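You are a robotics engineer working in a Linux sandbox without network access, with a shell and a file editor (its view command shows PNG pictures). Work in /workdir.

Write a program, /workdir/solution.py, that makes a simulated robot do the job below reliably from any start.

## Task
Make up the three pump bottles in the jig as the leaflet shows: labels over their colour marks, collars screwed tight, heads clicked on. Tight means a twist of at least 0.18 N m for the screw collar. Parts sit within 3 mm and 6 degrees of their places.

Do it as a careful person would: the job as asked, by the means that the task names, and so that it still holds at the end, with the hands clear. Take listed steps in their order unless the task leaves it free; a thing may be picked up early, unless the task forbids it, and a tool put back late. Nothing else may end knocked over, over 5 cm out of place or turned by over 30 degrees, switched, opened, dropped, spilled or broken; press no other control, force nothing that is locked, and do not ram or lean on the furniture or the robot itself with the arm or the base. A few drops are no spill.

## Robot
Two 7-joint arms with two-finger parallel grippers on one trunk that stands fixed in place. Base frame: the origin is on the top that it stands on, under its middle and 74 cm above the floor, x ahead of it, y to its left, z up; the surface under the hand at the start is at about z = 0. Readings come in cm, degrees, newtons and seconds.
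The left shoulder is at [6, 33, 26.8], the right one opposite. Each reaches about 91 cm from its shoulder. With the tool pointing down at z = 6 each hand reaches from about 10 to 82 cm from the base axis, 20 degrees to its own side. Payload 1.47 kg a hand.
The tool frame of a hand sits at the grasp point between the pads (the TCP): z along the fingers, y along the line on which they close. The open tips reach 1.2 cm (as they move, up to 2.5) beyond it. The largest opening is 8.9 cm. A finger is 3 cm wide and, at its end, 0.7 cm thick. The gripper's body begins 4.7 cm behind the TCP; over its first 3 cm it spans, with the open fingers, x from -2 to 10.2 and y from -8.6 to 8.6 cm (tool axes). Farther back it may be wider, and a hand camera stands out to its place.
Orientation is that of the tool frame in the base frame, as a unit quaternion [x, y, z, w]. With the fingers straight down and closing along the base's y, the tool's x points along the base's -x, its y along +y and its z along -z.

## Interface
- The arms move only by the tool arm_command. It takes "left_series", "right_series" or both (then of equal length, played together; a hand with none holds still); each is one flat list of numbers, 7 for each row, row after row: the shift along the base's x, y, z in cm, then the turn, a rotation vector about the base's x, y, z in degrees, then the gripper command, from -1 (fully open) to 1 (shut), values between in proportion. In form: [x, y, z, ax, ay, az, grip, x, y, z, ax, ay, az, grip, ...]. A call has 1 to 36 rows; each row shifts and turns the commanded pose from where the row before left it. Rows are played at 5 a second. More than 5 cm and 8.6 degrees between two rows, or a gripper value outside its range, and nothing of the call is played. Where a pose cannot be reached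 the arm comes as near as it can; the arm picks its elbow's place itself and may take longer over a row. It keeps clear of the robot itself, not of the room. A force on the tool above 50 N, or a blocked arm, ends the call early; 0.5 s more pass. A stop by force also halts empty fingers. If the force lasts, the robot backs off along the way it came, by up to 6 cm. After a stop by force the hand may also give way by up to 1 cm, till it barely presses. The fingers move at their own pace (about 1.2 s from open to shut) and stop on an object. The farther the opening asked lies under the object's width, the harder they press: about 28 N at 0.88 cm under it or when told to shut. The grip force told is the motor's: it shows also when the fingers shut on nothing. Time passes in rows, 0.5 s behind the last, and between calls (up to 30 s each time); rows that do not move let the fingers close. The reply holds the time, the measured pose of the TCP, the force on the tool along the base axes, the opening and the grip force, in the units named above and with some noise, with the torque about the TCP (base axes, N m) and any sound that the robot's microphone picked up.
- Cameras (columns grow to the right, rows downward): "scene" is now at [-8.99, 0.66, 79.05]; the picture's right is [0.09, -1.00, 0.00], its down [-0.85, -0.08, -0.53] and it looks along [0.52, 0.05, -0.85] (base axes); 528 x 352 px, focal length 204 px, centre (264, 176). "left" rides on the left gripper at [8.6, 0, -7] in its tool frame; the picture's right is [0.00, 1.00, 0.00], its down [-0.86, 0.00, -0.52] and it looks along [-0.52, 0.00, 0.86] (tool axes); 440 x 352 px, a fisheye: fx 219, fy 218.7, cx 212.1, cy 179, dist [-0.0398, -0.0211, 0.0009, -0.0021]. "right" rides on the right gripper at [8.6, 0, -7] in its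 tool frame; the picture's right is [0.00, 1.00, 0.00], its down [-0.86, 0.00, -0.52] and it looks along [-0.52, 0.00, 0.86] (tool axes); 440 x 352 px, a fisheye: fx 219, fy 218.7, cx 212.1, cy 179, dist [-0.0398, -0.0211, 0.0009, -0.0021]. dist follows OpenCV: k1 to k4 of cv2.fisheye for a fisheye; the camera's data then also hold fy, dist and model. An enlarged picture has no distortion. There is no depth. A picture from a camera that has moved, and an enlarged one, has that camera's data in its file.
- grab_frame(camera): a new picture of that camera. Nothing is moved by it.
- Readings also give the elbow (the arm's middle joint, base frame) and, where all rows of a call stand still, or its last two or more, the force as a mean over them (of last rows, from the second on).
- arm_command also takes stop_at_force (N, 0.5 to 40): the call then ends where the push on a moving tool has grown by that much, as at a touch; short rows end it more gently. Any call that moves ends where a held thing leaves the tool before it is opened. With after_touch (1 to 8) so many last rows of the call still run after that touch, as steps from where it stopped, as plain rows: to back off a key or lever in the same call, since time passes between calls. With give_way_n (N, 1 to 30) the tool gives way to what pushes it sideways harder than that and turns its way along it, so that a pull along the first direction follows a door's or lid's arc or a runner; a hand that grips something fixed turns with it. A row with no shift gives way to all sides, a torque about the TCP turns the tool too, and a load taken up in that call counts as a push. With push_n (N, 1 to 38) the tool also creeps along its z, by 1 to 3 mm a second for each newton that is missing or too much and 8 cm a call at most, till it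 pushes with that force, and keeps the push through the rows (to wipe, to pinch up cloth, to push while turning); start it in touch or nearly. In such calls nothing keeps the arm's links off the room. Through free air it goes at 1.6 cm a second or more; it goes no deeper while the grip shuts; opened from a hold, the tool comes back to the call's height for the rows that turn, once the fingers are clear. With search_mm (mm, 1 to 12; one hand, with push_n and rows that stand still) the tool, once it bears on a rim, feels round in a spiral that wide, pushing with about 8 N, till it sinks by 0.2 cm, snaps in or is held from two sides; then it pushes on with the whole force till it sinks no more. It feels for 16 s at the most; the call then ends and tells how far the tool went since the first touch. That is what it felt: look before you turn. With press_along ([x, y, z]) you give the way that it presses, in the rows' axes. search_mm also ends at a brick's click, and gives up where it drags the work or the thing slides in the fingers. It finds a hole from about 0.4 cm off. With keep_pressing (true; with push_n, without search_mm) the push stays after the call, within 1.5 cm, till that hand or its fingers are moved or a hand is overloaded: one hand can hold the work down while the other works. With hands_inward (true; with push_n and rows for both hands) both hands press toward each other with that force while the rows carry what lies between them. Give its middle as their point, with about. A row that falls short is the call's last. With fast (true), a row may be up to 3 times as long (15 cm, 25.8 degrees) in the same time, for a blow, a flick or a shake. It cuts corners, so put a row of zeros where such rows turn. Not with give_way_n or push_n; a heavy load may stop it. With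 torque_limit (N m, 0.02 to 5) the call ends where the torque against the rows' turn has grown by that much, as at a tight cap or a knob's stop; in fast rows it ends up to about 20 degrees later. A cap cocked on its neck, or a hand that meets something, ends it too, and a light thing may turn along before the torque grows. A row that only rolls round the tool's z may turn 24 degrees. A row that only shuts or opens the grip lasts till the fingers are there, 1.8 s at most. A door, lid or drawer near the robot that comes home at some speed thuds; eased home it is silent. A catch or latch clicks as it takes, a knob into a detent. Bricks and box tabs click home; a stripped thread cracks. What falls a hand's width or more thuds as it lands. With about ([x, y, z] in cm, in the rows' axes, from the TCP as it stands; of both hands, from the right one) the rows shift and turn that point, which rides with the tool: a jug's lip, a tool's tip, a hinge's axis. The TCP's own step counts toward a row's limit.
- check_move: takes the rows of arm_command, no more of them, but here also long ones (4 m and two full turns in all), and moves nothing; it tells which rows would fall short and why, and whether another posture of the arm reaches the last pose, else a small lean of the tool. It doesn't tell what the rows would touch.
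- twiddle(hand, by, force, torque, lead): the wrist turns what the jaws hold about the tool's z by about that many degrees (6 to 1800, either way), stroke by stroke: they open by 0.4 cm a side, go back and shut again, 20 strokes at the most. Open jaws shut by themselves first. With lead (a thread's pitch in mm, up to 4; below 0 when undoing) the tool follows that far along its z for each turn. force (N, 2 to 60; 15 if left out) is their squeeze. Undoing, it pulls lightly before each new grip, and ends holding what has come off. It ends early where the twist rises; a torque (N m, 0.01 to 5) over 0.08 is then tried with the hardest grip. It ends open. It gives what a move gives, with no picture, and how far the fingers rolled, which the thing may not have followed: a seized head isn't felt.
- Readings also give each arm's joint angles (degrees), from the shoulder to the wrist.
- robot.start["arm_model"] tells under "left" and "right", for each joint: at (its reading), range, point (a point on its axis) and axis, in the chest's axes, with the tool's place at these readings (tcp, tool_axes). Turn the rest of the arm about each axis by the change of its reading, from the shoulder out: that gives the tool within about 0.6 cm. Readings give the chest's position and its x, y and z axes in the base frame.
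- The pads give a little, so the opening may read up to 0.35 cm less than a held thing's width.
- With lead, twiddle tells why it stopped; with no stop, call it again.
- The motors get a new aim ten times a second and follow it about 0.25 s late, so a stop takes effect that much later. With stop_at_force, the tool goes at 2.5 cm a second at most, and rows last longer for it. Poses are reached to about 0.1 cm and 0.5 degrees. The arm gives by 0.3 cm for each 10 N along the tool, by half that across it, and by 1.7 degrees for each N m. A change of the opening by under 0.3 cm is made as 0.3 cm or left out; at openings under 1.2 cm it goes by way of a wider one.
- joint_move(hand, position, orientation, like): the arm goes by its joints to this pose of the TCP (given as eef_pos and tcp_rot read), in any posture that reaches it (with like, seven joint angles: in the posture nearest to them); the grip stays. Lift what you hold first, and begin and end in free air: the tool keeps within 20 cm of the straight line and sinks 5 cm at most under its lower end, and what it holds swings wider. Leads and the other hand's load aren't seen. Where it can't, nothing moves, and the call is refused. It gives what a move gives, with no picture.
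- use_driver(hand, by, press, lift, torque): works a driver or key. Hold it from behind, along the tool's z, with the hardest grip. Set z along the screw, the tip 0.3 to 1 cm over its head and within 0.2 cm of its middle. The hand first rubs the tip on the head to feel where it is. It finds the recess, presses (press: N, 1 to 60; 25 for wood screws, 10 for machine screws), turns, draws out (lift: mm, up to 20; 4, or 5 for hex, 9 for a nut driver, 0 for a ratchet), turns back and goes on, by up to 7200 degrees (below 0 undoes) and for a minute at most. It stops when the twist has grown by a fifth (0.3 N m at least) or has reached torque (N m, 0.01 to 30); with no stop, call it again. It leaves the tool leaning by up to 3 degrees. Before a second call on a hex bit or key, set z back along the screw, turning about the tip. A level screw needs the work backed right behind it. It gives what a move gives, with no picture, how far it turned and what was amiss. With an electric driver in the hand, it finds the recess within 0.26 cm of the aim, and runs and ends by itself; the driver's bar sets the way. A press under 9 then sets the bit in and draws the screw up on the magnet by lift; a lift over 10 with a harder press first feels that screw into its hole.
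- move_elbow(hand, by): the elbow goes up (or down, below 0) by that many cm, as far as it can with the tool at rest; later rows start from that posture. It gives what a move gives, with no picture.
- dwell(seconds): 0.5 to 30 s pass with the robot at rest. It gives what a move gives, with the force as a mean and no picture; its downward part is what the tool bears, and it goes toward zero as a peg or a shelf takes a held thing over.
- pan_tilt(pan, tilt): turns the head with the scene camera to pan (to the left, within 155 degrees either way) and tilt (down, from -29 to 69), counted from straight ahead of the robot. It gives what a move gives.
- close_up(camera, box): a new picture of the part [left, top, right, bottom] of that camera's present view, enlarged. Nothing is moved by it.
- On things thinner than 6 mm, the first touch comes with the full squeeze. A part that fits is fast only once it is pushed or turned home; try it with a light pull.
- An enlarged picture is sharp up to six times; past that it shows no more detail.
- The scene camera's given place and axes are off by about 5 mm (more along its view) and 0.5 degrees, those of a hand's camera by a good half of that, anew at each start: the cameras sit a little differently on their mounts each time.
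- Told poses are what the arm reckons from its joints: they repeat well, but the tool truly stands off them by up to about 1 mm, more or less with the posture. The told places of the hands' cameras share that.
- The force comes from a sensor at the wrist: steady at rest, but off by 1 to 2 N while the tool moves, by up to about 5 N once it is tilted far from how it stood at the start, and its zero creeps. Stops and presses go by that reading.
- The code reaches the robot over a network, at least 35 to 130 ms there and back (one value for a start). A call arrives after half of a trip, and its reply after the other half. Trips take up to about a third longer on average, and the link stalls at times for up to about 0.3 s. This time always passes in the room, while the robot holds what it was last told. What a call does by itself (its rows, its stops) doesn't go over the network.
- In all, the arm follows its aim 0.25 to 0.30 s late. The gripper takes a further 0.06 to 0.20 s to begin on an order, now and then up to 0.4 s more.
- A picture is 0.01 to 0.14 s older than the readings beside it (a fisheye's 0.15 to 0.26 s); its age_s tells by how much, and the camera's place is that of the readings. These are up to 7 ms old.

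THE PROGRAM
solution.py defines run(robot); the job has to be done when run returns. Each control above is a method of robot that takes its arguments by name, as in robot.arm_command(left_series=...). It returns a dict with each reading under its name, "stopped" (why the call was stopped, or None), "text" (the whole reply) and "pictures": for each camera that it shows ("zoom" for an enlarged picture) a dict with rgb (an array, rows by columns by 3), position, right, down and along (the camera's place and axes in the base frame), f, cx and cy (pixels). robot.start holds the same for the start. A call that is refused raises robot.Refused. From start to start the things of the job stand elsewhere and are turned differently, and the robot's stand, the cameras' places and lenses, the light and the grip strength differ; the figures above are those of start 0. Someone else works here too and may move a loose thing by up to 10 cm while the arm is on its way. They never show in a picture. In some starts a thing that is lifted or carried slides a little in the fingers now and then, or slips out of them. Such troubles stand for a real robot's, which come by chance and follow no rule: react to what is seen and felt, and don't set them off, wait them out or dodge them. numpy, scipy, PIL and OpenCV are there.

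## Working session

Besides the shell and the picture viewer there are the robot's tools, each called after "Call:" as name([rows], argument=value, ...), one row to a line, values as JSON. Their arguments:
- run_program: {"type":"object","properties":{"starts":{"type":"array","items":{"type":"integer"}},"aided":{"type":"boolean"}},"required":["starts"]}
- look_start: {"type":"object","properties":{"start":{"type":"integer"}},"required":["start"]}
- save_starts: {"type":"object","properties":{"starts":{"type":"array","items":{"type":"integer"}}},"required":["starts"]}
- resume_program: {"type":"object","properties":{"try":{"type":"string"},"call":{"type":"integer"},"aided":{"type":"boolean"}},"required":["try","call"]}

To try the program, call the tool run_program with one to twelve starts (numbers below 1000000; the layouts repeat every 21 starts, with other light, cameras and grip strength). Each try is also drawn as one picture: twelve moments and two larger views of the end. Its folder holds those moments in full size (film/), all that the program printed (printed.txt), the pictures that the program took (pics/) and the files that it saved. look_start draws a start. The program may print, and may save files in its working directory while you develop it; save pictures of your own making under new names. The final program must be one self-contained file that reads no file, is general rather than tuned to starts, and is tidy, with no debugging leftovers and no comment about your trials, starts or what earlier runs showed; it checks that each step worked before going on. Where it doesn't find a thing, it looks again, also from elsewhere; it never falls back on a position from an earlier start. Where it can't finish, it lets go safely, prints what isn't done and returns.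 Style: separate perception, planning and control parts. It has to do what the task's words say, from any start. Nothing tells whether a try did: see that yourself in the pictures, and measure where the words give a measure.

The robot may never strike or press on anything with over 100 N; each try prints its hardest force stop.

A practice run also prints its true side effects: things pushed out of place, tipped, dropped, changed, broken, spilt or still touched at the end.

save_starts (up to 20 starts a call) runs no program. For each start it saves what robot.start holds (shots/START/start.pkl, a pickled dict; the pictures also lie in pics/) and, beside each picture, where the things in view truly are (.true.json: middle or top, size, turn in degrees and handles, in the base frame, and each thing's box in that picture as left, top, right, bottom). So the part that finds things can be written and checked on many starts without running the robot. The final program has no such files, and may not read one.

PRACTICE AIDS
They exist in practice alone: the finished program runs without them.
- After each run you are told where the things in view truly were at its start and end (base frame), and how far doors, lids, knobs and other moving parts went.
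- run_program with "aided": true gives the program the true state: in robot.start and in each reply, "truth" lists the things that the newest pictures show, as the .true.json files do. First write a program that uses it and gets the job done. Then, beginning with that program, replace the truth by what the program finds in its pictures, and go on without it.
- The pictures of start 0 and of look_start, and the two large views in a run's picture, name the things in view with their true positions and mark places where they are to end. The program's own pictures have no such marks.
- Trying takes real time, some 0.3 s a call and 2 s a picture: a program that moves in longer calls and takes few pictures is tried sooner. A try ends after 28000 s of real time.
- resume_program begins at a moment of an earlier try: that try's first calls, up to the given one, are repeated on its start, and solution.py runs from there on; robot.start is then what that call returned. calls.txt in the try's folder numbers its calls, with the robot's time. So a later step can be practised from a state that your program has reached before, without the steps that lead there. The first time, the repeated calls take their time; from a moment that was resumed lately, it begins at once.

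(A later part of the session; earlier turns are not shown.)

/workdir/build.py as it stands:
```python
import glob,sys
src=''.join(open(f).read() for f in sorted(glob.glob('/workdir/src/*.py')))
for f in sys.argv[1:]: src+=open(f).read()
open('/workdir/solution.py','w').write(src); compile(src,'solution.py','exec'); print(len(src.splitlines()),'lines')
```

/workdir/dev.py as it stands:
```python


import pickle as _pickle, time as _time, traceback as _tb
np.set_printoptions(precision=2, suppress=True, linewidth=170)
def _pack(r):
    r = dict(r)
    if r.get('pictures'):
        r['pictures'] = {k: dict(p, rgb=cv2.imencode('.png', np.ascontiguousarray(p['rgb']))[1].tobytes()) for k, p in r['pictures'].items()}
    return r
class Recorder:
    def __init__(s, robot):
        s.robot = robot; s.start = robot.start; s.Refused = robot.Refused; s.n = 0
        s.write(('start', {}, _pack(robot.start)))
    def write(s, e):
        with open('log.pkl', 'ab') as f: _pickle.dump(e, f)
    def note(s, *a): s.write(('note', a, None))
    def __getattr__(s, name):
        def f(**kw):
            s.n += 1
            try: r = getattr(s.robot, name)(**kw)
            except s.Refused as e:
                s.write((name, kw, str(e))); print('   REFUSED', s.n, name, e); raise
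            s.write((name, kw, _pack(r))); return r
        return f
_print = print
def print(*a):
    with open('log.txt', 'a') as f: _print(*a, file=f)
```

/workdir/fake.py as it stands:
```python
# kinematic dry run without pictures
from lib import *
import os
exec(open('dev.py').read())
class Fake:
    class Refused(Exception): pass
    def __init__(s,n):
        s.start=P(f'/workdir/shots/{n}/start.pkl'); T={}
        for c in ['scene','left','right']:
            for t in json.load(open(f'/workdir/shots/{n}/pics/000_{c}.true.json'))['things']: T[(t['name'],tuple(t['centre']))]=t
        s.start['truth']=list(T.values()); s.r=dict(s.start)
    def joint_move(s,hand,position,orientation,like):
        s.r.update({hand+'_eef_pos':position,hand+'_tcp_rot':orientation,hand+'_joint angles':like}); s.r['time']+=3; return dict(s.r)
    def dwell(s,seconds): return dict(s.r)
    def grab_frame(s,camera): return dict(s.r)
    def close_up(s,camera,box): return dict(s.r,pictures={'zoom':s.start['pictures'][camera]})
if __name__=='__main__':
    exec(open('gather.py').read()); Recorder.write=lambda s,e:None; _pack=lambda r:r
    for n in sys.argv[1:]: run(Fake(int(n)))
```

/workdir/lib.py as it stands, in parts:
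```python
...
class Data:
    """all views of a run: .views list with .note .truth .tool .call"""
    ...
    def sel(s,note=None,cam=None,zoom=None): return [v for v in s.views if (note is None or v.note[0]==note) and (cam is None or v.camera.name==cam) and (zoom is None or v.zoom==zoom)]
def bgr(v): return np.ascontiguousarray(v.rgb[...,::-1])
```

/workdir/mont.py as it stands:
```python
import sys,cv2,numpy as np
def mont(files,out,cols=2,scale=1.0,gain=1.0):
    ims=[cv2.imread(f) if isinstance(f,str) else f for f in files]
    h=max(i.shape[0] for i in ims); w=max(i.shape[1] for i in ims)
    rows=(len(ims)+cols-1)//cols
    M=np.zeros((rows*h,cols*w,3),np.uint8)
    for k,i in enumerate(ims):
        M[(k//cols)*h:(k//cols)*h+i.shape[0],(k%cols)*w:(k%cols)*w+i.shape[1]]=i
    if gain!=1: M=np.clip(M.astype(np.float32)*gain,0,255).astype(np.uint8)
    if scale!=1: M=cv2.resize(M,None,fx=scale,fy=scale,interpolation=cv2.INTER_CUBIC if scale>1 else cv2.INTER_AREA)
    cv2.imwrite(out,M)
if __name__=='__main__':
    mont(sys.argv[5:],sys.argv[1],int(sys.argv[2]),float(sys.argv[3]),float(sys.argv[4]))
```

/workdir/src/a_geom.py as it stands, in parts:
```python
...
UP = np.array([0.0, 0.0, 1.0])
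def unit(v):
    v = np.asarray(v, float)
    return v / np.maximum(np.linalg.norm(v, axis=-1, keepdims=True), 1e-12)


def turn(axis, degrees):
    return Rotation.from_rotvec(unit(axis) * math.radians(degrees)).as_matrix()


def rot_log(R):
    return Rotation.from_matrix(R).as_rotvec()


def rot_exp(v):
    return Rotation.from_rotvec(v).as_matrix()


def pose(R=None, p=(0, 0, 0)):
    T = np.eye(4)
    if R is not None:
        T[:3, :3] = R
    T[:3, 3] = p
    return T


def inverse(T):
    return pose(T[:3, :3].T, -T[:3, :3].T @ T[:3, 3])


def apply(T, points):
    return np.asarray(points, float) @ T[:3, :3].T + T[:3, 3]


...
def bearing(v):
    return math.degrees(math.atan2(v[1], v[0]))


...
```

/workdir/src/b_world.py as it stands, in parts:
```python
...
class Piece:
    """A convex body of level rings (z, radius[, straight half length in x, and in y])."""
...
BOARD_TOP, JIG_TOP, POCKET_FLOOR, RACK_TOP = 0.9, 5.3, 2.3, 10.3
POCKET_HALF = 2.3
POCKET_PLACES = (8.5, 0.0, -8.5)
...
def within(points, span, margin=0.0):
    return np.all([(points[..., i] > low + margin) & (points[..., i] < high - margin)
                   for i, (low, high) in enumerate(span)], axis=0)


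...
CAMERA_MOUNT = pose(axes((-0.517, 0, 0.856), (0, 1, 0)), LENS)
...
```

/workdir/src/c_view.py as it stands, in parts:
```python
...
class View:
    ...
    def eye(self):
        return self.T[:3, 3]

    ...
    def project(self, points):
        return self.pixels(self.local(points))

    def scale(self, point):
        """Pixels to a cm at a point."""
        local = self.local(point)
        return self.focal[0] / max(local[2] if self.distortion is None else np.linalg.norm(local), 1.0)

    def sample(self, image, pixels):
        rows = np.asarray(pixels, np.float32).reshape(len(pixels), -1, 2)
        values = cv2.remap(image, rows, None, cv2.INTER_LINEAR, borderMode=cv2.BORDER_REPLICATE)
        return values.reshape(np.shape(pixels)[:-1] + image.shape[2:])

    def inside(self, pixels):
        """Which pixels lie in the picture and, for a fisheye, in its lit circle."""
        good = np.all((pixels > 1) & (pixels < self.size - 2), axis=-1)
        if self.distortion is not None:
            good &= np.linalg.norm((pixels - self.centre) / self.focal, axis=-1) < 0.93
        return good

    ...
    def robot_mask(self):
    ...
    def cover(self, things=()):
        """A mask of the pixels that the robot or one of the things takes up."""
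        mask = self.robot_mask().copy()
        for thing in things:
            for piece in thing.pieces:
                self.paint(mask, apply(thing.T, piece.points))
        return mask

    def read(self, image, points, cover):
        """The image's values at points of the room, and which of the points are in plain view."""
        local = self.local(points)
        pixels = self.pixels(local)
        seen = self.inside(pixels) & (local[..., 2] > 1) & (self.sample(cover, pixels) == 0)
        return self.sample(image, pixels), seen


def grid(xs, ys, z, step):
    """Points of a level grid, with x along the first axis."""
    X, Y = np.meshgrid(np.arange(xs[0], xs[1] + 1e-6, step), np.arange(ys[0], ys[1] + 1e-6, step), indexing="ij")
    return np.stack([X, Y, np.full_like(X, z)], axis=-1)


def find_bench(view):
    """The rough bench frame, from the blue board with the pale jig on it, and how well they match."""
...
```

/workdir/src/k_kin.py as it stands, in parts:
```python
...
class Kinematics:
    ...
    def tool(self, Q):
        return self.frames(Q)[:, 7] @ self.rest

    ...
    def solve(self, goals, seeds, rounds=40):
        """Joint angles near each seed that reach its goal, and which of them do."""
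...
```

Call:
run_program(starts=[0,2,3,4,6,8,10,11,12,16,18,19], aided=true)

```text
start 0: the program ran to its end; ended at 177 s after 131 calls; force stops 0; side effects: none; picture: runs/015_start0/film.png
truly, at the start (base frame, cm): pink refill bottle middle [30.7, 2.8, 6.3], turned 91.0 degrees; pump insert middle [46.0, 37.5, 7.7], turned -90.0 degrees; green refill bottle middle [39.2, 36.2, 6.3], turned 52.0 degrees; pump insert middle [46.0, 31.5, 7.7], turned -90.0 degrees; blue refill bottle middle [42.9, -20.0, 6.3], turned 77.0 degrees; pump insert middle [46.0, 25.5, 7.7], turned -90.0 degrees; screw collar middle [35.3, -15.2, 1.8], turned 165.0 degrees; pump head middle [25.7, 11.5, 2.2], turned 42.0 degrees; screw collar middle [25.4, -13.8, 1.8], turned -81.0 degrees; pump head middle [22.2, -1.6, 2.2], turned -37.0 degrees; screw collar middle [43.7, -33.1, 1.6], turned 171.0 degrees; pump head middle [34.2, -31.1, 2.2], turned -35.0 degrees; bottle jig middle [39.0, 4.5, 3.1], turned -90.0 degrees; pump kit board middle [37.0, 4.5, 5.2], turned -90.0 degrees; pump bottle leaflet middle [63.6, 5.2, 13.3], turned -90.0 degrees
truly, at the end (base frame, cm): pink refill bottle middle [30.7, 2.8, 6.3], turned 91.0 degrees; pump insert middle [46.0, 37.5, 7.7], turned -90.0 degrees; green refill bottle middle [39.2, 36.2, 6.3], turned 52.0 degrees; pump insert middle [46.0, 31.5, 7.7], turned -90.0 degrees; blue refill bottle middle [42.9, -20.0, 6.3], turned 77.0 degrees; pump insert middle [46.0, 25.5, 7.7], turned -90.0 degrees; screw collar middle [35.3, -15.2, 1.8], turned 165.0 degrees; pump head middle [25.7, 11.5, 2.2], turned 42.0 degrees; screw collar middle [25.4, -13.8, 1.8], turned -81.0 degrees; pump head middle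 [22.2, -1.6, 2.2], turned -37.0 degrees; screw collar middle [43.7, -33.1, 1.6], turned 171.0 degrees; pump head middle [34.2, -31.1, 2.2], turned -35.0 degrees; pump kit board middle [37.0, 4.5, 5.2], turned -90.0 degrees; bottle jig middle [39.0, 4.5, 3.1], turned -90.0 degrees; pump bottle leaflet middle [63.6, 5.2, 13.3], turned -90.0 degrees
real 157.1785078048706

start 2: the program ran to its end; ended at 173 s after 123 calls; force stops 0; side effects: none; picture: runs/015_start2/film.png
truly, at the start (base frame, cm): pink refill bottle middle [26.7, 29.5, 2.8], turned 3.0 degrees; pump insert middle [46.0, 17.5, 7.7], turned -90.0 degrees; green refill bottle middle [37.9, 6.9, 6.3], turned 75.0 degrees; pump insert middle [46.0, 11.5, 7.7], turned -90.0 degrees; blue refill bottle middle [49.3, -46.7, 6.3], turned 162.0 degrees; pump insert middle [46.0, 5.5, 7.7], turned -90.0 degrees; screw collar middle [49.5, -15.7, 1.8], turned -145.0 degrees; pump head middle [25.4, -16.2, 2.2], turned 129.0 degrees; screw collar middle [38.0, -38.1, 1.8], turned 165.0 degrees; pump head middle [48.4, -25.9, 2.2], turned -49.0 degrees; screw collar middle [24.7, -40.6, 1.8], turned -175.0 degrees; pump head middle [25.8, -50.7, 2.2], turned 43.0 degrees; bottle jig middle [39.0, -15.5, 3.1], turned -90.0 degrees; pump kit board middle [37.0, -15.5, 5.2], turned -90.0 degrees; pump bottle leaflet middle [64.0, -15.5, 13.3], turned -90.0 degrees
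truly, at the end (base frame, cm): pink refill bottle middle [26.7, 29.5, 2.8], turned 3.0 degrees; pump insert middle [46.0, 17.5, 7.7], turned -90.0 degrees; green refill bottle middle [37.9, 6.9, 6.3], turned 75.0 degrees; pump insert middle [46.0, 11.5, 7.7], turned -90.0 degrees; blue refill bottle middle [49.3, -46.7, 6.3], turned 162.0 degrees; pump insert middle [46.0, 5.5, 7.7], turned -90.0 degrees; screw collar middle [49.5, -15.7, 1.8], turned -145.0 degrees; pump head middle [25.4, -16.2, 2.2], turned 129.0 degrees; screw collar middle [38.0, -38.1, 1.8], turned 165.0 degrees; pump head middle [48.4, -25.9, 2.2], turned -49.0 degrees; screw collar middle [24.7, -40.6, 1.8], turned -175.0 degrees; pump head middle [25.8, -50.7, 2.2], turned 43.0 degrees; bottle jig middle [39.0, -15.5, 3.1], turned -90.0 degrees; pump kit board middle [37.0, -15.5, 5.2], turned -90.0 degrees
real 147.47896361351013

start 3: the program ran to its end; ended at 179 s after 125 calls; force stops 0; side effects: none; picture: runs/015_start3/film.png
truly, at the start (base frame, cm): pink refill bottle middle [21.4, 21.5, 6.3], turned -141.0 degrees; pump insert middle [41.0, 32.5, 7.7], turned -90.0 degrees; green refill bottle middle [24.0, 45.4, 2.8], turned -178.0 degrees; pump insert middle [41.0, 26.5, 7.7], turned -90.0 degrees; blue refill bottle middle [25.3, 1.1, 6.3], turned -65.0 degrees; pump insert middle [41.0, 20.5, 7.7], turned -90.0 degrees; screw collar middle [41.5, -31.7, 1.8], turned 143.0 degrees; pump head middle [17.2, 7.6, 2.2], turned -46.0 degrees; screw collar middle [44.4, 0.0, 1.8], turned 52.0 degrees; pump head middle [21.7, -7.3, 2.2], turned 141.0 degrees; screw collar middle [33.4, -38.3, 1.5], turned 96.0 degrees; pump head middle [32.2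, -29.7, 2.2], turned -154.0 degrees; bottle jig middle [34.0, -0.5, 3.1], turned -90.0 degrees; pump kit board middle [32.0, -0.5, 5.2], turned -90.0 degrees; pump bottle leaflet middle [59.0, -2.9, 13.3], turned -88.0 degrees
truly, at the end (base frame, cm): pink refill bottle middle [21.4, 21.5, 6.3], turned -141.0 degrees; pump insert middle [41.0, 32.5, 7.7], turned -90.0 degrees; green refill bottle middle [24.0, 45.4, 2.8], turned -178.0 degrees; pump insert middle [41.0, 26.5, 7.7], turned -90.0 degrees; blue refill bottle middle [25.3, 1.1, 6.3], turned -65.0 degrees; pump insert middle [41.0, 20.5, 7.7], turned -90.0 degrees; screw collar middle [41.5, -31.7, 1.8], turned 143.0 degrees; pump head middle [17.2, 7.6, 2.2], turned -46.0 degrees; screw collar middle [44.4, 0.0, 1.8], turned 52.0 degrees; pump head middle [21.7, -7.3, 2.2], turned 141.0 degrees; screw collar middle [33.4, -38.3, 1.5], turned 96.0 degrees; pump head middle [32.2, -29.7, 2.2], turned -154.0 degrees; bottle jig middle [34.0, -0.5, 3.1], turned -90.0 degrees
real 159.52347493171692

start 4: the program ran to its end; ended at 167 s after 126 calls; force stops 0; side effects: none; picture: runs/015_start4/film.png
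truly, at the start (base frame, cm): pink refill bottle middle [34.0, 12.3, 6.3], turned -150.0 degrees; pump insert middle [46.0, 27.5, 7.7], turned -90.0 degrees; green refill bottle middle [49.6, 39.0, 2.2], turned -20.0 degrees; pump insert middle [46.0, 21.5, 7.7], turned -90.0 degrees; blue refill bottle middle [45.5, -37.8, 6.3], turned 79.0 degrees; pump insert middle [46.0, 15.5, 7.7], turned -90.0 degrees; screw collar middle [35.8, -43.5, 1.5], turned -79.0 degrees; pump head middle [15.7, -4.9, 1.3], turned 47.0 degrees; screw collar middle [26.4, -14.5, 1.8], turned 55.0 degrees; pump head middle [24.4, -36.4, 2.2], turned -10.0 degrees; screw collar middle [52.9, -30.4, 1.5], turned -73.0 degrees; pump head middle [37.9, -31.3, 2.2], turned -139.0 degrees; bottle jig middle [39.0, -5.5, 3.1], turned -90.0 degrees; pump kit board middle [37.0, -5.5, 5.2], turned -90.0 degrees; pump bottle leaflet middle [64.2, -5.2, 13.3], turned -91.0 degrees
truly, at the end (base frame, cm): pink refill bottle middle [34.0, 12.3, 6.3], turned -150.0 degrees; pump insert middle [46.0, 27.5, 7.7], turned -90.0 degrees; green refill bottle middle [49.6, 39.0, 2.2], turned -20.0 degrees; pump insert middle [46.0, 21.5, 7.7], turned -90.0 degrees; blue refill bottle middle [45.5, -37.8, 6.3], turned 79.0 degrees; pump insert middle [46.0, 15.5, 7.7], turned -90.0 degrees; screw collar middle [35.8, -43.5, 1.5], turned -79.0 degrees; pump head middle [15.7, -4.9, 1.3], turned 47.0 degrees; screw collar middle [26.4, -14.5, 1.8], turned 55.0 degrees; pump head middle [24.4, -36.4, 2.2], turned -10.0 degrees; screw collar middle [52.9, -30.4, 1.5], turned -73.0 degrees; pump head middle [37.9, -31.3, 2.2], turned -139.0 degrees; bottle jig middle [39.0, -5.5, 3.1], turned -90.0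 degrees; pump kit board middle [37.0, -5.5, 5.2], turned -90.0 degrees
real 150.9006586074829

start 6: the program ran to its end; ended at 161 s after 123 calls; force stops 0; side effects: none; picture: runs/015_start6/film.png
truly, at the start (base frame, cm): pink refill bottle middle [29.5, 16.7, 6.3], turned -113.0 degrees; pump insert middle [46.0, 37.5, 7.7], turned -90.0 degrees; green refill bottle middle [41.1, 36.3, 6.3], turned 88.0 degrees; pump insert middle [46.0, 31.5, 7.7], turned -90.0 degrees; blue refill bottle middle [36.8, -13.8, 6.3], turned 87.0 degrees; pump insert middle [46.0, 25.5, 7.7], turned -90.0 degrees; screw collar middle [49.6, -28.4, 1.8], turned -170.0 degrees; pump head middle [31.0, -29.1, 2.2], turned -31.0 degrees; screw collar middle [28.5, 0.2, 1.8], turned -6.0 degrees; pump head middle [40.3, -34.7, 1.3], turned -85.0 degrees; screw collar middle [48.4, -33.8, 1.4], turned -124.0 degrees; pump head middle [20.2, 0.9, 1.3], turned -146.0 degrees; bottle jig middle [39.0, 4.5, 3.1], turned -90.0 degrees; pump kit board middle [37.0, 4.5, 5.2], turned -90.0 degrees; pump bottle leaflet middle [64.3, -0.9, 13.3], turned -92.0 degrees
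truly, at the end (base frame, cm): pink refill bottle middle [29.5, 16.7, 6.3], turned -113.0 degrees; pump insert middle [46.0, 37.5, 7.7], turned -90.0 degrees; green refill bottle middle [41.1, 36.3, 6.3], turned 88.0 degrees; pump insert middle [46.0, 31.5, 7.7], turned -90.0 degrees; blue refill bottle middle [36.8, -13.8, 6.3], turned 87.0 degrees; pump insert middle [46.0, 25.5, 7.7], turned -90.0 degrees; screw collar middle [49.6, -28.4, 1.8], turned -170.0 degrees; pump head middle [31.0, -29.1, 2.2], turned -31.0 degrees; screw collar middle [28.5, 0.2, 1.8], turned -6.0 degrees; pump head middle [40.3, -34.7, 1.3], turned -85.0 degrees; screw collar middle [48.4, -33.8, 1.4], turned -124.0 degrees; pump head middle [20.2, 0.9, 1.3], turned -146.0 degrees; pump kit board middle [37.0, 4.5, 5.2], turned -90.0 degrees; bottle jig middle [39.0, 4.5, 3.1], turned -90.0 degrees
real 142.60449838638306

start 8: the program ran to its end; ended at 174 s after 125 calls; force stops 0; side effects: none; picture: runs/015_start8/film.png
truly, at the start (base frame, cm): pink refill bottle middle [27.2, -0.7, 6.3], turned 20.0 degrees; pump insert middle [46.0, 17.5, 7.7], turned -90.0 degrees; green refill bottle middle [28.5, -11.2, 6.3], turned 83.0 degrees; pump insert middle [46.0, 11.5, 7.7], turned -90.0 degrees; blue refill bottle middle [47.8, -19.3, 6.3], turned -149.0 degrees; pump insert middle [46.0, 5.5, 7.7], turned -90.0 degrees; screw collar middle [47.4, -45.1, 1.8], turned 53.0 degrees; pump head middle [44.8, -37.9, 2.2], turned -125.0 degrees; screw collar middle [23.2, -41.0, 1.8], turned 59.0 degrees; pump head middle [41.0, -53.9, 1.3], turned -95.0 degrees; screw collar middle [29.7, -43.8, 1.8], turned -55.0 degrees; pump head middle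 [15.4, -27.1, 1.3], turned 95.0 degrees; bottle jig middle [39.0, -15.5, 3.1], turned -90.0 degrees; pump bottle leaflet middle [64.1, -12.8, 13.3], turned -91.0 degrees; pump kit board middle [37.0, -15.5, 5.2], turned -90.0 degrees
truly, at the end (base frame, cm): pink refill bottle middle [27.2, -0.7, 6.3], turned 20.0 degrees; pump insert middle [46.0, 17.5, 7.7], turned -90.0 degrees; green refill bottle middle [28.5, -11.2, 6.3], turned 83.0 degrees; pump insert middle [46.0, 11.5, 7.7], turned -90.0 degrees; blue refill bottle middle [47.8, -19.3, 6.3], turned -149.0 degrees; pump insert middle [46.0, 5.5, 7.7], turned -90.0 degrees; screw collar middle [47.4, -45.1, 1.8], turned 53.0 degrees; pump head middle [44.8, -37.9, 2.2], turned -125.0 degrees; screw collar middle [23.2, -41.0, 1.8], turned 59.0 degrees; pump head middle [41.0, -53.9, 1.3], turned -95.0 degrees; screw collar middle [29.7, -43.8, 1.8], turned -55.0 degrees; pump head middle [15.4, -27.1, 1.3], turned 95.0 degrees; pump bottle leaflet middle [64.1, -12.8, 13.3], turned -91.0 degrees; bottle jig middle [39.0, -15.5, 3.1], turned -90.0 degrees; pump kit board middle [37.0, -15.5, 5.2], turned -90.0 degrees
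real 154.15247750282288

start 10: the program ran to its end; ended at 168 s after 123 calls; force stops 0; side effects: none; picture: runs/015_start10/film.png
truly, at the start (base frame, cm): pink refill bottle middle [24.6, 33.3, 6.3], turned 64.0 degrees; pump insert middle [46.0, 37.5, 7.7], turned -90.0 degrees; green refill bottle middle [40.0, 33.2, 6.3], turned 95.0 degrees; pump insert middle [46.0, 31.5, 7.7], turned -90.0 degrees; blue refill bottle middle [49.4, -23.7, 6.3], turned 154.0 degrees; pump insert middle [46.0, 25.5, 7.7], turned -90.0 degrees; screw collar middle [20.9, 9.6, 1.4], turned 72.0 degrees; pump head middle [37.1, -14.7, 2.2], turned 125.0 degrees; screw collar middle [43.6, -14.3, 1.8], turned 62.0 degrees; pump head middle [24.1, -11.7, 2.2], turned -12.0 degrees; screw collar middle [21.3, -1.8, 1.6], turned 109.0 degrees; pump head middle [39.2, -33.1, 1.3], turned 168.0 degrees; pump bottle leaflet middle [64.1, 2.6, 13.3], turned -88.0 degrees; bottle jig middle [39.0, 4.5, 3.1], turned -90.0 degrees; pump kit board middle [37.0, 4.5, 5.2], turned -90.0 degrees
truly, at the end (base frame, cm): pink refill bottle middle [24.6, 33.3, 6.3], turned 64.0 degrees; pump insert middle [46.0, 37.5, 7.7], turned -90.0 degrees; green refill bottle middle [40.0, 33.2, 6.3], turned 95.0 degrees; pump insert middle [46.0, 31.5, 7.7], turned -90.0 degrees; blue refill bottle middle [49.4, -23.7, 6.3], turned 154.0 degrees; pump insert middle [46.0, 25.5, 7.7], turned -90.0 degrees; screw collar middle [20.9, 9.6, 1.4], turned 72.0 degrees; pump head middle [37.1, -14.7, 2.2], turned 125.0 degrees; screw collar middle [43.6, -14.3, 1.8], turned 62.0 degrees; pump head middle [24.1, -11.7, 2.2], turned -12.0 degrees; screw collar middle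 [21.3, -1.8, 1.6], turned 109.0 degrees; pump head middle [39.2, -33.1, 1.3], turned 168.0 degrees; pump kit board middle [37.0, 4.5, 5.2], turned -90.0 degrees; bottle jig middle [39.0, 4.5, 3.1], turned -90.0 degrees
real 146.7743377685547

start 11: the program ran to its end; ended at 171 s after 121 calls; force stops 0; side effects: none; picture: runs/015_start11/film.png
truly, at the start (base frame, cm): pink refill bottle middle [40.6, 49.0, 2.2], turned -4.0 degrees; pump insert middle [46.0, 37.5, 7.7], turned -90.0 degrees; green refill bottle middle [26.8, 49.1, 2.2], turned -14.0 degrees; pump insert middle [46.0, 31.5, 7.7], turned -90.0 degrees; blue refill bottle middle [29.1, 7.2, 6.3], turned -121.0 degrees; pump insert middle [46.0, 25.5, 7.7], turned -90.0 degrees; screw collar middle [39.3, -33.5, 1.4], turned 133.0 degrees; pump head middle [49.3, 0.0, 2.2], turned -63.0 degrees; screw collar middle [38.6, -25.4, 1.8], turned -124.0 degrees; pump head middle [25.5, -2.1, 2.2], turned -85.0 degrees; screw collar middle [50.5, -6.8, 1.8], turned -94.0 degrees; pump head middle [30.6, -13.6, 2.2], turned 60.0 degrees; bottle jig middle [39.0, 4.5, 3.1], turned -90.0 degrees; pump kit board middle [37.0, 4.5, 5.2], turned -90.0 degrees; pump bottle leaflet middle [64.0, 4.5, 13.3], turned -90.0 degrees
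truly, at the end (base frame, cm): pink refill bottle middle [40.6, 49.0, 2.2], turned -4.0 degrees; pump insert middle [46.0, 37.5, 7.7], turned -90.0 degrees; green refill bottle middle [26.8, 49.1, 2.2], turned -14.0 degrees; pump insert middle [46.0, 31.5, 7.7], turned -90.0 degrees; blue refill bottle middle [29.1, 7.2, 6.3], turned -121.0 degrees; pump insert middle [46.0, 25.5, 7.7], turned -90.0 degrees; screw collar middle [39.3, -33.5, 1.4], turned 133.0 degrees; pump head middle [49.3, 0.0, 2.2], turned -63.0 degrees; screw collar middle [38.6, -25.4, 1.8], turned -124.0 degrees; pump head middle [25.5, -2.1, 2.2], turned -85.0 degrees; screw collar middle [50.5, -6.8, 1.8], turned -94.0 degrees; pump head middle [30.6, -13.6, 2.2], turned 60.0 degrees; bottle jig middle [39.0, 4.5, 3.1], turned -90.0 degrees; pump kit board middle [37.0, 4.5, 5.2], turned -90.0 degrees
real 151.59728026390076

start 12: the program ran to its end; ended at 171 s after 125 calls; force stops 0; side effects: none; picture: runs/015_start12/film.png
truly, at the start (base frame, cm): pink refill bottle middle [31.5, 31.0, 6.3], turned -117.0 degrees; pump insert middle [46.0, 27.5, 7.7], turned -90.0 degrees; green refill bottle middle [39.8, 40.4, 2.2], turned 5.0 degrees; pump insert middle [46.0, 21.5, 7.7], turned -90.0 degrees; blue refill bottle middle [40.3, -29.1, 6.3], turned 108.0 degrees; pump insert middle [46.0, 15.5, 7.7], turned -90.0 degrees; screw collar middle [22.3, -13.3, 1.8], turned 28.0 degrees; pump head middle [20.9, -25.7, 1.3], turned 171.0 degrees; screw collar middle [25.3, -5.1, 1.8], turned -107.0 degrees; pump head middle [49.1, -41.2, 2.2], turned 94.0 degrees; screw collar middle [52.8, -30.8, 1.5], turned 45.0 degrees; pump head middle [32.8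, -35.4, 2.2], turned -142.0 degrees; bottle jig middle [39.0, -5.5, 3.1], turned -90.0 degrees; pump kit board middle [37.0, -5.5, 5.2], turned -90.0 degrees; pump bottle leaflet middle [63.8, -3.3, 13.3], turned -89.0 degrees
truly, at the end (base frame, cm): pink refill bottle middle [31.5, 31.0, 6.3], turned -117.0 degrees; pump insert middle [46.0, 27.5, 7.7], turned -90.0 degrees; green refill bottle middle [39.8, 40.4, 2.2], turned 5.0 degrees; pump insert middle [46.0, 21.5, 7.7], turned -90.0 degrees; blue refill bottle middle [40.3, -29.1, 6.3], turned 108.0 degrees; pump insert middle [46.0, 15.5, 7.7], turned -90.0 degrees; screw collar middle [22.3, -13.3, 1.8], turned 28.0 degrees; pump head middle [20.9, -25.7, 1.3], turned 171.0 degrees; screw collar middle [25.3, -5.1, 1.8], turned -107.0 degrees; pump head middle [49.1, -41.2, 2.2], turned 94.0 degrees; screw collar middle [52.8, -30.8, 1.5], turned 45.0 degrees; pump head middle [32.8, -35.4, 2.2], turned -142.0 degrees; bottle jig middle [39.0, -5.5, 3.1], turned -90.0 degrees; pump kit board middle [37.0, -5.5, 5.2], turned -90.0 degrees
real 150.60547709465027

start 16: the program ran to its end; ended at 163 s after 118 calls; force stops 0; side effects: none; picture: runs/015_start16/film.png
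truly, at the start (base frame, cm): pink refill bottle middle [37.6, 13.6, 6.3], turned 17.0 degrees; pump insert middle [46.0, 27.5, 7.7], turned -90.0 degrees; green refill bottle middle [28.3, 38.3, 2.2], turned 11.0 degrees; pump insert middle [46.0, 21.5, 7.7], turned -90.0 degrees; blue refill bottle middle [29.9, -9.2, 6.3], turned 39.0 degrees; pump insert middle [46.0, 15.5, 7.7], turned -90.0 degrees; screw collar middle [49.7, -9.6, 1.8], turned -108.0 degrees; pump head middle [39.9, -35.4, 2.2], turned -109.0 degrees; screw collar middle [50.2, -15.5, 1.8], turned -30.0 degrees; pump head middle [21.6, -44.6, 1.3], turned 102.0 degrees; screw collar middle [36.1, -40.9, 1.8], turned 25.0 degrees; pump head middle [47.5, -34.0, 2.2], turned 151.0 degrees; bottle jig middle [39.0, -5.5, 3.1], turned -90.0 degrees; pump kit board middle [37.0, -5.5, 5.2], turned -90.0 degrees; pump bottle leaflet middle [64.8, 1.2, 13.3], turned -90.0 degrees
truly, at the end (base frame, cm): pink refill bottle middle [37.6, 13.6, 6.3], turned 17.0 degrees; pump insert middle [46.0, 27.5, 7.7], turned -90.0 degrees; green refill bottle middle [28.3, 38.3, 2.2], turned 11.0 degrees; pump insert middle [46.0, 21.5, 7.7], turned -90.0 degrees; blue refill bottle middle [29.9, -9.2, 6.3], turned 39.0 degrees; pump insert middle [46.0, 15.5, 7.7], turned -90.0 degrees; screw collar middle [49.7, -9.6, 1.8], turned -108.0 degrees; pump head middle [39.9, -35.4, 2.2], turned -109.0 degrees; screw collar middle [50.2, -15.5, 1.8], turned -30.0 degrees; pump head middle [21.6, -44.6, 1.3], turned 102.0 degrees; screw collar middle [36.1, -40.9, 1.8], turned 25.0 degrees; pump head middle [47.5, -34.0, 2.2], turned 151.0 degrees; bottle jig middle [39.0, -5.5, 3.1], turned -90.0 degrees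; pump kit board middle [37.0, -5.5, 5.2], turned -90.0 degrees
SETBACK the right arm finds no free way
real 155.37329697608948

start 18: the program ran to its end; ended at 177 s after 124 calls; force stops 0; side effects: none; picture: runs/015_start18/film.png
truly, at the start (base frame, cm): pink refill bottle middle [24.2, 3.2, 6.3], turned -56.0 degrees; pump insert middle [46.0, 37.5, 7.7], turned -90.0 degrees; green refill bottle middle [37.7, 38.8, 6.3], turned 74.0 degrees; pump insert middle [46.0, 31.5, 7.7], turned -90.0 degrees; blue refill bottle middle [43.8, -24.0, 6.3], turned 104.0 degrees; pump insert middle [46.0, 25.5, 7.7], turned -90.0 degrees; screw collar middle [50.8, 15.3, 1.8], turned 100.0 degrees; pump head middle [29.7, -20.7, 2.2], turned -3.0 degrees; screw collar middle [35.0, -30.9, 1.8], turned 114.0 degrees; pump head middle [46.5, -33.6, 1.0], turned 23.0 degrees; screw collar middle [29.5, -11.1, 1.8], turned 106.0 degrees; pump head middle [50.0, -10.7, 2.2], turned 32.0 degrees; bottle jig middle [39.0, 4.5, 3.1], turned -90.0 degrees; pump kit board middle [37.0, 4.5, 5.2], turned -90.0 degrees; pump bottle leaflet middle [64.4, 1.1, 13.3], turned -89.0 degrees
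truly, at the end (base frame, cm): pink refill bottle middle [24.2, 3.2, 6.3], turned -56.0 degrees; pump insert middle [46.0, 37.5, 7.7], turned -90.0 degrees; green refill bottle middle [37.7, 38.8, 6.3], turned 74.0 degrees; pump insert middle [46.0, 31.5, 7.7], turned -90.0 degrees; blue refill bottle middle [43.8, -24.0, 6.3], turned 104.0 degrees; pump insert middle [46.0, 25.5, 7.7], turned -90.0 degrees; screw collar middle [50.8, 15.3, 1.8], turned 100.0 degrees; pump head middle [29.7, -20.7, 2.2], turned -3.0 degrees; screw collar middle [35.0, -30.9, 1.8], turned 114.0 degrees; pump head middle [46.5, -33.6, 1.0], turned 23.0 degrees; screw collar middle [29.5, -11.1, 1.8], turned 106.0 degrees; pump head middle [50.0, -10.7, 2.2], turned 32.0 degrees; pump kit board middle [37.0, 4.5, 5.2], turned -90.0 degrees; bottle jig middle [39.0, 4.5, 3.1], turned -90.0 degrees
real 156.32559251785278

start 19: the program ran to its end; ended at 162 s after 123 calls; force stops 0; side effects: none; picture: runs/015_start19/film.png
truly, at the start (base frame, cm): pink refill bottle middle [25.3, 15.0, 6.3], turned -64.0 degrees; pump insert middle [46.0, 27.5, 7.7], turned -90.0 degrees; green refill bottle middle [60.1, 23.2, 2.2], turned 122.0 degrees; pump insert middle [46.0, 21.5, 7.7], turned -90.0 degrees; blue refill bottle middle [45.2, -38.0, 6.3], turned -87.0 degrees; pump insert middle [46.0, 15.5, 7.7], turned -90.0 degrees; screw collar middle [25.4, 6.1, 1.8], turned 40.0 degrees; pump head middle [31.5, -39.7, 2.2], turned -67.0 degrees; screw collar middle [42.5, -32.5, 1.8], turned -88.0 degrees; pump head middle [47.5, -25.4, 2.2], turned -177.0 degrees; screw collar middle [48.1, -12.2, 1.8], turned 56.0 degrees; pump head middle [15.7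, -5.1, 1.3], turned 131.0 degrees; bottle jig middle [39.0, -5.5, 3.1], turned -90.0 degrees; pump kit board middle [37.0, -5.5, 5.2], turned -90.0 degrees; pump bottle leaflet middle [63.8, -6.3, 13.3], turned -90.0 degrees
truly, at the end (base frame, cm): pink refill bottle middle [25.3, 15.0, 6.3], turned -64.0 degrees; pump insert middle [46.0, 27.5, 7.7], turned -90.0 degrees; green refill bottle middle [60.1, 23.2, 2.2], turned 122.0 degrees; pump insert middle [46.0, 21.5, 7.7], turned -90.0 degrees; blue refill bottle middle [45.2, -38.0, 6.3], turned -87.0 degrees; pump insert middle [46.0, 15.5, 7.7], turned -90.0 degrees; screw collar middle [25.4, 6.1, 1.8], turned 40.0 degrees; pump head middle [31.5, -39.7, 2.2], turned -67.0 degrees; screw collar middle [42.5, -32.5, 1.8], turned -88.0 degrees; pump head middle [47.5, -25.4, 2.2], turned -177.0 degrees; screw collar middle [48.1, -12.2, 1.8], turned 56.0 degrees; pump head middle [15.7, -5.1, 1.3], turned 131.0 degrees; pump bottle leaflet middle [63.8, -6.3, 13.3], turned -90.0 degrees; bottle jig middle [39.0, -5.5, 3.1], turned -90.0 degrees; pump kit board middle [37.0, -5.5, 5.2], turned -90.0 degrees
real 143.65895581245422
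```

```bash
cd /workdir
cat > src/e_fit.py <<'E'


class Edges:
    """Points of a model that ought to lie on edges in one view, and the edges found near them."""

    def __init__(self, view, model, T, evidence, cover, reach):
        self.view = view
        self.scale = view.scale(apply(T, model.middle))
        spacing = max(model.size / 14, 1.5 / self.scale)
        groups = [(self._trace(model.outlined, T, spacing), evidence(view), 1)] if model.outlined else []
        for rim, facing, polarity in model.rims:
            if facing * T[:3, 2] @ unit(view.eye - apply(T, rim.centre)) > 0.3:
                groups.append((self._trace([rim], T, spacing), brightness(view), polarity))
        found = [self._search(*trace, image, sign, cover, max(reach * self.scale, 2.5)) for trace, image, sign in groups]
        empty = (np.zeros((0, 3)), np.zeros((0, 2)), np.zeros((0, 2)), np.zeros(0), np.zeros(0))
        self.points, self.normals, self.targets, self.strength, self.support = map(np.concatenate, zip(empty, *found))

    def _trace(self, pieces, T, spacing):
        """Evenly spaced points on the joint silhouette of some pieces, their pixels and outward normals."""
        view, hulls, traces = self.view, [], []
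        depth = max(view.local(apply(T, pieces[0].centre))[2], 1.0)
        for piece in pieces:
            flat = self._flat(T, piece.points)
            order = cv2.convexHull(flat.astype(np.float32), returnPoints=False)[:, 0]
            order = np.append(order, order[0])
            run = np.append(0, np.cumsum(np.linalg.norm(np.diff(flat[order], axis=0), axis=1)))
            at = np.linspace(0, run[-1], max(8, int(run[-1] * depth / spacing)), endpoint=False)
            edge = np.minimum(np.searchsorted(run, at, "right"), len(run) - 1) - 1
            a, b = piece.points[order[edge]], piece.points[order[edge + 1]]
            share = (at - run[edge]) / np.maximum(run[edge + 1] - run[edge], 1e-12)
            traces.append((a + share[:, None] * (b - a), unit(b - a)))
            hulls.append(flat[order])
        points, ways = [], []
        for k, (P, way) in enumerate(traces):
            flat, keep = self._flat(T, P), np.ones(len(P), bool)
            for hull in hulls[:k] + hulls[k + 1:]:
                outward = unit(np.diff(hull, axis=0))[:, ::-1] * (1, -1)
                keep &= (flat @ outward.T - (hull[:-1] * outward).sum(axis=1)).max(axis=1) > 0.06 / depth
            points.append(P[keep])
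            ways.append(way[keep])
        points, ways = np.vstack(points), np.vstack(ways)
        pixels = view.project(apply(T, points))
        return points, pixels, unit(view.project(apply(T, points + 0.02 * ways)) - pixels)[:, ::-1] * (1, -1)

    def _flat(self, T, points):
        local = self.view.local(apply(T, points))
        return local[:, :2] / np.maximum(local[:, 2:], 0.5)

    def _search(self, points, pixels, normals, image, polarity, cover, reach):
        """Along each normal, where the image steps down the most."""
        view, count, window = self.view, 10, 4
        offsets = np.arange(-count - window, count + window + 1) * reach / count
        lines = pixels[:, None] + offsets[:, None] * normals[:, None]
        if len(points):
            open_ = view.inside(lines) & (view.sample(cover, lines) == 0)
            keep = open_[:, count - 2:-count + 2].all(axis=1)
            points, pixels, normals, lines, open_ = points[keep], pixels[keep], normals[keep], lines[keep], open_[keep]
        if not len(points):
            return points, normals, pixels, np.zeros(0), np.zeros(0)
        kernel = np.sign(np.arange(-window, window + 1.0))[None] / window

        def steps(values):
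            return -cv2.filter2D(values, -1, kernel)[:, window:-window]

        step = np.clip(polarity * steps(view.sample(image, lines)), 0, 1) * open_[:, window:-window]
        change = np.linalg.norm(steps(view.sample(smoothed(view), lines)), axis=2)
        merit = np.sqrt(step) * change / (change.max(axis=1, keepdims=True) + 4)
        best = np.argmax((merit * (1 - 0.35 * np.linspace(-1, 1, 2 * count + 1) ** 2))[:, 1:-1], axis=1) + 1
        rows = np.arange(len(best))
        before, here, after = (merit[rows, best + k] for k in (-1, 0, 1))
        shift = np.clip((after - before) / np.maximum(4 * here - 2 * (before + after), 1e-6), -1, 1)
        targets = pixels + ((best + shift - count) * reach / count)[:, None] * normals
        return points, normals, targets, np.minimum(here * 1.5, 1), np.minimum(merit[:, count] * 1.5, 1)

    def misses(self, T, eye=None):
        """How far, in cm, each point lies outside its edge."""
        pixels = self.view.pixels(self.view.local(apply(T, self.points), eye))
        return ((pixels - self.targets) * self.normals).sum(axis=1) / self.scale


class Fit:
    """The pose of a model that best matches the edges in some views.

    `spread` says how far the pose may leave the guess: cm along and degrees about the axes of
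    `frame`. The mounting errors of `cameras` are found along with it. `score`, from 0 to 1, tells
    how much of the outline lies on an edge.
    """

    MOUNT_SPREAD = (0.3, 0.3, 0.4, 0.4, 0.4, 0.4)

    def __init__(self, model, guess, views, evidence, spread, reaches, covers=None, frame=np.eye(3), cameras=()):
        self.model, self.guess, self.frame, self.cameras = model, guess, frame, list(cameras)
        covers = covers or [view.robot_mask() for view in views]
        self.spread = np.concatenate([spread] + [self.MOUNT_SPREAD] * len(cameras)).astype(float)
        self.spread.reshape(-1, 6)[:, 3:] *= np.pi / 180
        x = np.zeros(len(self.spread))
        for k, camera in enumerate(self.cameras, 1):
            x[6 * k:6 * k + 6] = *camera.correction[:3, 3], *rot_log(camera.correction[:3, :3])
        for reach in reaches:
            self.edges = [Edges(view, model, self._pose(x), evidence, cover, reach) for view, cover in zip(views, covers)]
            self.edges = [e for e in self.edges if len(e.points) >= 6]
            if self.edges:
                x = self._improve(x, reach)
            for k, camera in enumerate(self.cameras, 1):
                camera.correction = self._mount(x, k)
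        self.T = self._pose(x)
        self.scores = {e.view: float(np.mean(e.strength / (1 + (e.misses(self.T) / self._noise(e, 0.06)) ** 2)))
                       for e in self.edges}
        weights = [len(e.points) * e.scale for e in self.edges]
        self.score = float(np.average(list(self.scores.values()), weights=weights)) if self.edges else 0.0

    def _pose(self, x):
        R = rot_exp(self.frame @ x[3:6]) @ self.guess[:3, :3]
        return pose(R, apply(self.guess, self.model.middle) + self.frame @ x[:3] - R @ self.model.middle)

    @staticmethod
    def _mount(x, k):
        return pose(rot_exp(x[6 * k + 3:6 * k + 6]), x[6 * k:6 * k + 3])

    @staticmethod
    def _noise(edges, floor):
        return math.hypot(floor, 0.9 / edges.scale)

    def _misses(self, x):
        T = self._pose(x)
        mounts = {camera: self._mount(x, k) for k, camera in enumerate(self.cameras, 1)}
        return np.concatenate([e.misses(T, e.view.told @ mounts.get(e.view.camera, e.view.camera.correction))
                               for e in self.edges])

    def _improve(self, x, reach):
        misses = self._misses(x)
        J = np.column_stack([(self._misses(x + 1e-4 * d) - misses) / 1e-4 for d in np.eye(len(x))])
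        noise = np.concatenate([np.full(len(e.points), self._noise(e, 0.03)) for e in self.edges])
        trust = np.concatenate([e.strength ** 2 * 24 / max(len(e.points), 24) for e in self.edges]) / noise ** 2
        step = np.zeros(len(x))
        for width in (1.0, 0.5, 0.25, 0.25):
            weights = trust / (1 + ((misses + J @ step) / np.maximum(noise, width * reach)) ** 2) ** 2
            step = -np.linalg.solve(J.T @ (weights[:, None] * J) + np.diag(self.spread ** -2),
                                    J.T @ (weights * misses) + x / self.spread ** 2)
        return x + step


class JigTop:
    """The model of the jig's top face, in the bench frame."""

    middle = np.array([0.0, 0.0, JIG_TOP])
    size = 5.0
    outlined = []
    rims = [(Piece((JIG_TOP, 0, 4.5, 13.5)), 1, 1)] + [
        (Piece((JIG_TOP, 0, POCKET_HALF, POCKET_HALF), at=(0.0, y)), 1, -1) for y in POCKET_PLACES]


def centre_jig(view, bench):
    """The bench frame moved to where a view shows the jig's bright top with its three pockets."""
    step, near = 0.2, grid((-6, 6), (-15, 15), JIG_TOP, 0.2)
    pockets = np.any([within(near - (0, y, 0), [(-POCKET_HALF, POCKET_HALF)] * 2) for y in POCKET_PLACES], axis=0)
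    template = np.where(pockets, -1.0, np.where(within(near, ((-4.5, 4.5), (-13.5, 13.5))), 1.0, -0.5))
    places, best = grid((-10, 10), (-19, 19), JIG_TOP, step), (-1.0, bench)
    for yaw in range(-4, 5):
        frame = bench @ pose(turn(UP, yaw))
        values, seen = view.read(brightness(view), apply(frame, places), view.cover())
        values[~seen] = np.median(values)
        score = cv2.matchTemplate(values, template.astype(np.float32), cv2.TM_CCOEFF_NORMED)
        i, j = np.unravel_index(np.argmax(score), score.shape)
        if score[i, j] > best[0]:
            best = (score[i, j], frame @ pose(None, places[i, j] - near[0, 0]))
    return best[1]
E
cat > src/d_colour.py <<'E'


def cached(make):
    """Lets a view remember the image that `make` derives from it."""
    def lookup(view):
        if make not in view.maps:
            view.maps[make] = np.ascontiguousarray(make(view), np.float32)
        return view.maps[make]
    return lookup


@cached
def smoothed(view):
    return cv2.GaussianBlur(view.rgb.astype(np.float32), (0, 0), 0.7 if view.distortion is not None else 1.0)


@cached
def brightness(view):
    return 2 * np.log(smoothed(view).mean(axis=2) + 6)
E
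cat > t3.py <<'E'
from lib import *
RUNS=['014_start%d'%i for i in (1,5,13,14)]+['015_start%d'%i for i in (0,2,3,4,6,8,10,11,12,16,18,19)]
def calib(d,verbose=False):
    bench,q=find_bench(d.views[[v.camera.name for v in d.views].index('scene')]); out={}
    jt=np.array([t for t in d.truth if 'jig' in t['name']][0]['centre'])*[1,1,0]
    for h in ('left','right'):
        V=d.sel('jig',h,True); b=centre_jig(V[0],bench); t0=time.time()
        f=Fit(JigTop,b,V,None,(2,2,.05,.05,.05,3),(1.0,.6,.3,.2,.15),cameras=[V[0].camera]); c=V[0].camera.correction; out[h]=f.T
        per=[Fit(JigTop,f.T,[v],None,(2,2,.001,.001,.001,3),(.2,.15)).T[:2,3]-f.T[:2,3] for v in V]
        if verbose: print(d.run[4:],h[0],'err',f.T[:3,3]-jt,'%.2f'%bearing(f.T[:,0]),'cam',c[:3,3],np.degrees(rot_log(c[:3,:3])),'sc %.2f'%f.score,'per %.3f'%np.abs(per).max())
    V=d.sel('scene','scene',True); b=out['right']; Fit.MOUNT_SPREAD=(.5,.5,.8,.5,.5,.5)
    f0=centre_jig(V[0],b); V[0].camera.correction=inverse(V[0].told)@b@inverse(f0)@V[0].told
    f=Fit(JigTop,b,V,None,(.001,)*6,(.6,.3,.2),cameras=[V[0].camera]); Fit.MOUNT_SPREAD=(.3,.3,.4,.4,.4,.4)
    d.bench=b; return out
def showfit(f,sc=1):
    ims=[]
    for e in f.edges:
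        im=np.clip(bgr(e.view)*1.3,0,255).astype(np.uint8); im=cv2.resize(im,None,fx=sc,fy=sc)
        for p,t,s in zip(e.view.project(apply(f.T,e.points)),e.targets,e.strength):
            cv2.circle(im,tuple(np.rint((t+.5)*sc-.5).astype(int)),1,(0,int(255*s),int(255*(1-s))),-1); q=np.rint((p+.5)*sc-.5).astype(int); im[min(q[1],im.shape[0]-1),min(q[0],im.shape[1]-1)]=(255,0,255)
        ims.append(im)
    return ims
if __name__=='__main__':
    for r in RUNS: calib(Data(r),True)
E
time python3 t3.py
```

```text
start1 l err [-0.01 -0.01 -0.01] -0.02 cam [ 0.12 -0.08  0.26] [-0.01 -0.04 -0.02] sc 0.77 per 0.036
start1 r err [ 0.07 -0.    0.  ] 0.24 cam [ 0.11 -0.15  0.  ] [-0.07  0.06 -0.  ] sc 0.83 per 0.039
start5 l err [-0.01 -0.02 -0.  ] 0.07 cam [-0.11  0.02 -0.19] [0.04 0.05 0.07] sc 0.74 per 0.026
start5 r err [-0.01  0.01  0.  ] 0.09 cam [-0.21 -0.19 -0.06] [ 0.17 -0.2  -0.03] sc 0.90 per 0.021
start13 l err [0.01 0.01 0.01] -0.01 cam [0.15 0.2  0.51] [-0.04  0.1   0.  ] sc 0.84 per 0.043
start13 r err [ 0.02  0.02 -0.  ] -0.14 cam [-0.14  0.01  0.07] [ 0.14 -0.18 -0.13] sc 0.82 per 0.032
start14 l err [0.   0.09 0.  ] 0.15 cam [-0.12 -0.05  0.04] [ 0.23 -0.06  0.02] sc 0.79 per 0.037
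start14 r err [-0.04 -0.09 -0.  ] -0.10 cam [-0.1  -0.12 -0.4 ] [ 0.19 -0.04 -0.02] sc 0.81 per 0.029
start0 l err [ 0.03 -0.07 -0.01] 0.27 cam [-0.2   0.19 -0.12] [-0.1  -0.23 -0.09] sc 0.77 per 0.020
start0 r err [ 0.03 -0.05  0.01] -0.11 cam [-0.01  0.03 -0.13] [-0.01 -0.03 -0.03] sc 0.76 per 0.029
start2 l err [ 0.03 -0.04  0.  ] -0.25 cam [ 0.07 -0.07  0.33] [0.02 0.12 0.05] sc 0.70 per 0.035
start2 r err [-0.05 -0.04  0.  ] -0.01 cam [ 0.39 -0.2   0.14] [0.13 0.26 0.  ] sc 0.83 per 0.040
start3 l err [-0.04 -0.01 -0.01] 0.08 cam [-0.01  0.21 -0.09] [-0.14 -0.07 -0.03] sc 0.79 per 0.018
start3 r err [ 0.01  0.06 -0.01] 0.07 cam [ 0.05  0.01 -0.1 ] [-0.19 -0.13 -0.12] sc 0.86 per 0.036
start4 l err [ 0.01  0.06 -0.  ] -0.18 cam [ 0.12  0.15 -0.25] [-0.03  0.14  0.06] sc 0.75 per 0.028
start4 r err [0.02 0.03 0.  ] 0.11 cam [ 0.09  0.1  -0.14] [-0.07  0.06 -0.02] sc 0.71 per 0.067
start6 l err [ 0.01 -0.02  0.  ] -0.10 cam [-0.09 -0.05 -0.05] [-0.03 -0.18 -0.1 ] sc 0.81 per 0.052
start6 r err [-0.03 -0.03 -0.  ] 0.14 cam [-0.01 -0.13  0.13] [0.24 0.05 0.03] sc 0.67 per 0.050
start8 l err [ 0.01 -0.07  0.  ] 0.06 cam [ 0.02 -0.04  0.19] [-0.07 -0.11 -0.1 ] sc 0.79 per 0.017
start8 r err [-0.04 -0.05 -0.  ] 0.29 cam [-0.12 -0.03 -0.06] [ 0.17 -0.11 -0.05] sc 0.88 per 0.031
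start10 l err [ 0.   -0.05 -0.01] 0.05 cam [ 0.2   0.06 -0.66] [ 0.34  0.11 -0.03] sc 0.87 per 0.032
start10 r err [ 0.02  0.02 -0.02] 0.21 cam [ 0.03  0.18 -0.49] [ 0.05  0.01 -0.04] sc 0.75 per 0.042
start11 l err [-0.08 -0.06  0.  ] 0.06 cam [-0.02 -0.04 -0.21] [0.22 0.03 0.01] sc 0.88 per 0.012
start11 r err [0.05 0.04 0.  ] 0.41 cam [-0.   -0.15  0.46] [ 0.15  0.01 -0.02] sc 0.71 per 0.044
start12 l err [ 0.01 -0.11 -0.  ] 0.09 cam [-0.18 -0.12 -0.13] [ 0.14 -0.09 -0.02] sc 0.82 per 0.040
start12 r err [-0.05 -0.03 -0.  ] -0.10 cam [-0.06 -0.01 -0.5 ] [-0.11  0.01  0.08] sc 0.84 per 0.035
start16 l err [-0.02 -0.01 -0.  ] -0.11 cam [ 0.01 -0.03 -0.23] [-0.02  0.04  0.02] sc 0.81 per 0.011
start16 r err [ 0.05 -0.05  0.01] 0.05 cam [-0.06 -0.19  0.32] [0.03 0.02 0.08] sc 0.79 per 0.028
start18 l err [0.03 0.02 0.  ] 0.03 cam [-0.18 -0.08 -0.18] [ 0.1  -0.15 -0.03] sc 0.80 per 0.013
start18 r err [ 0.21 -0.03  0.  ] 0.12 cam [-0.12  0.09 -0.34] [-0.06 -0.04  0.  ] sc 0.77 per 0.033
start19 l err [-0.1 -0.   0. ] -0.39 cam [-0.08 -0.16  0.43] [-0.01 -0.01 -0.03] sc 0.83 per 0.030
start19 r err [-0.01  0.02  0.01] 0.06 cam [ 0.02 -0.13  0.36] [-0.04  0.06  0.06] sc 0.71 per 0.023
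real	0m23.518s
user	0m22.889s
sys	0m0.407s
```

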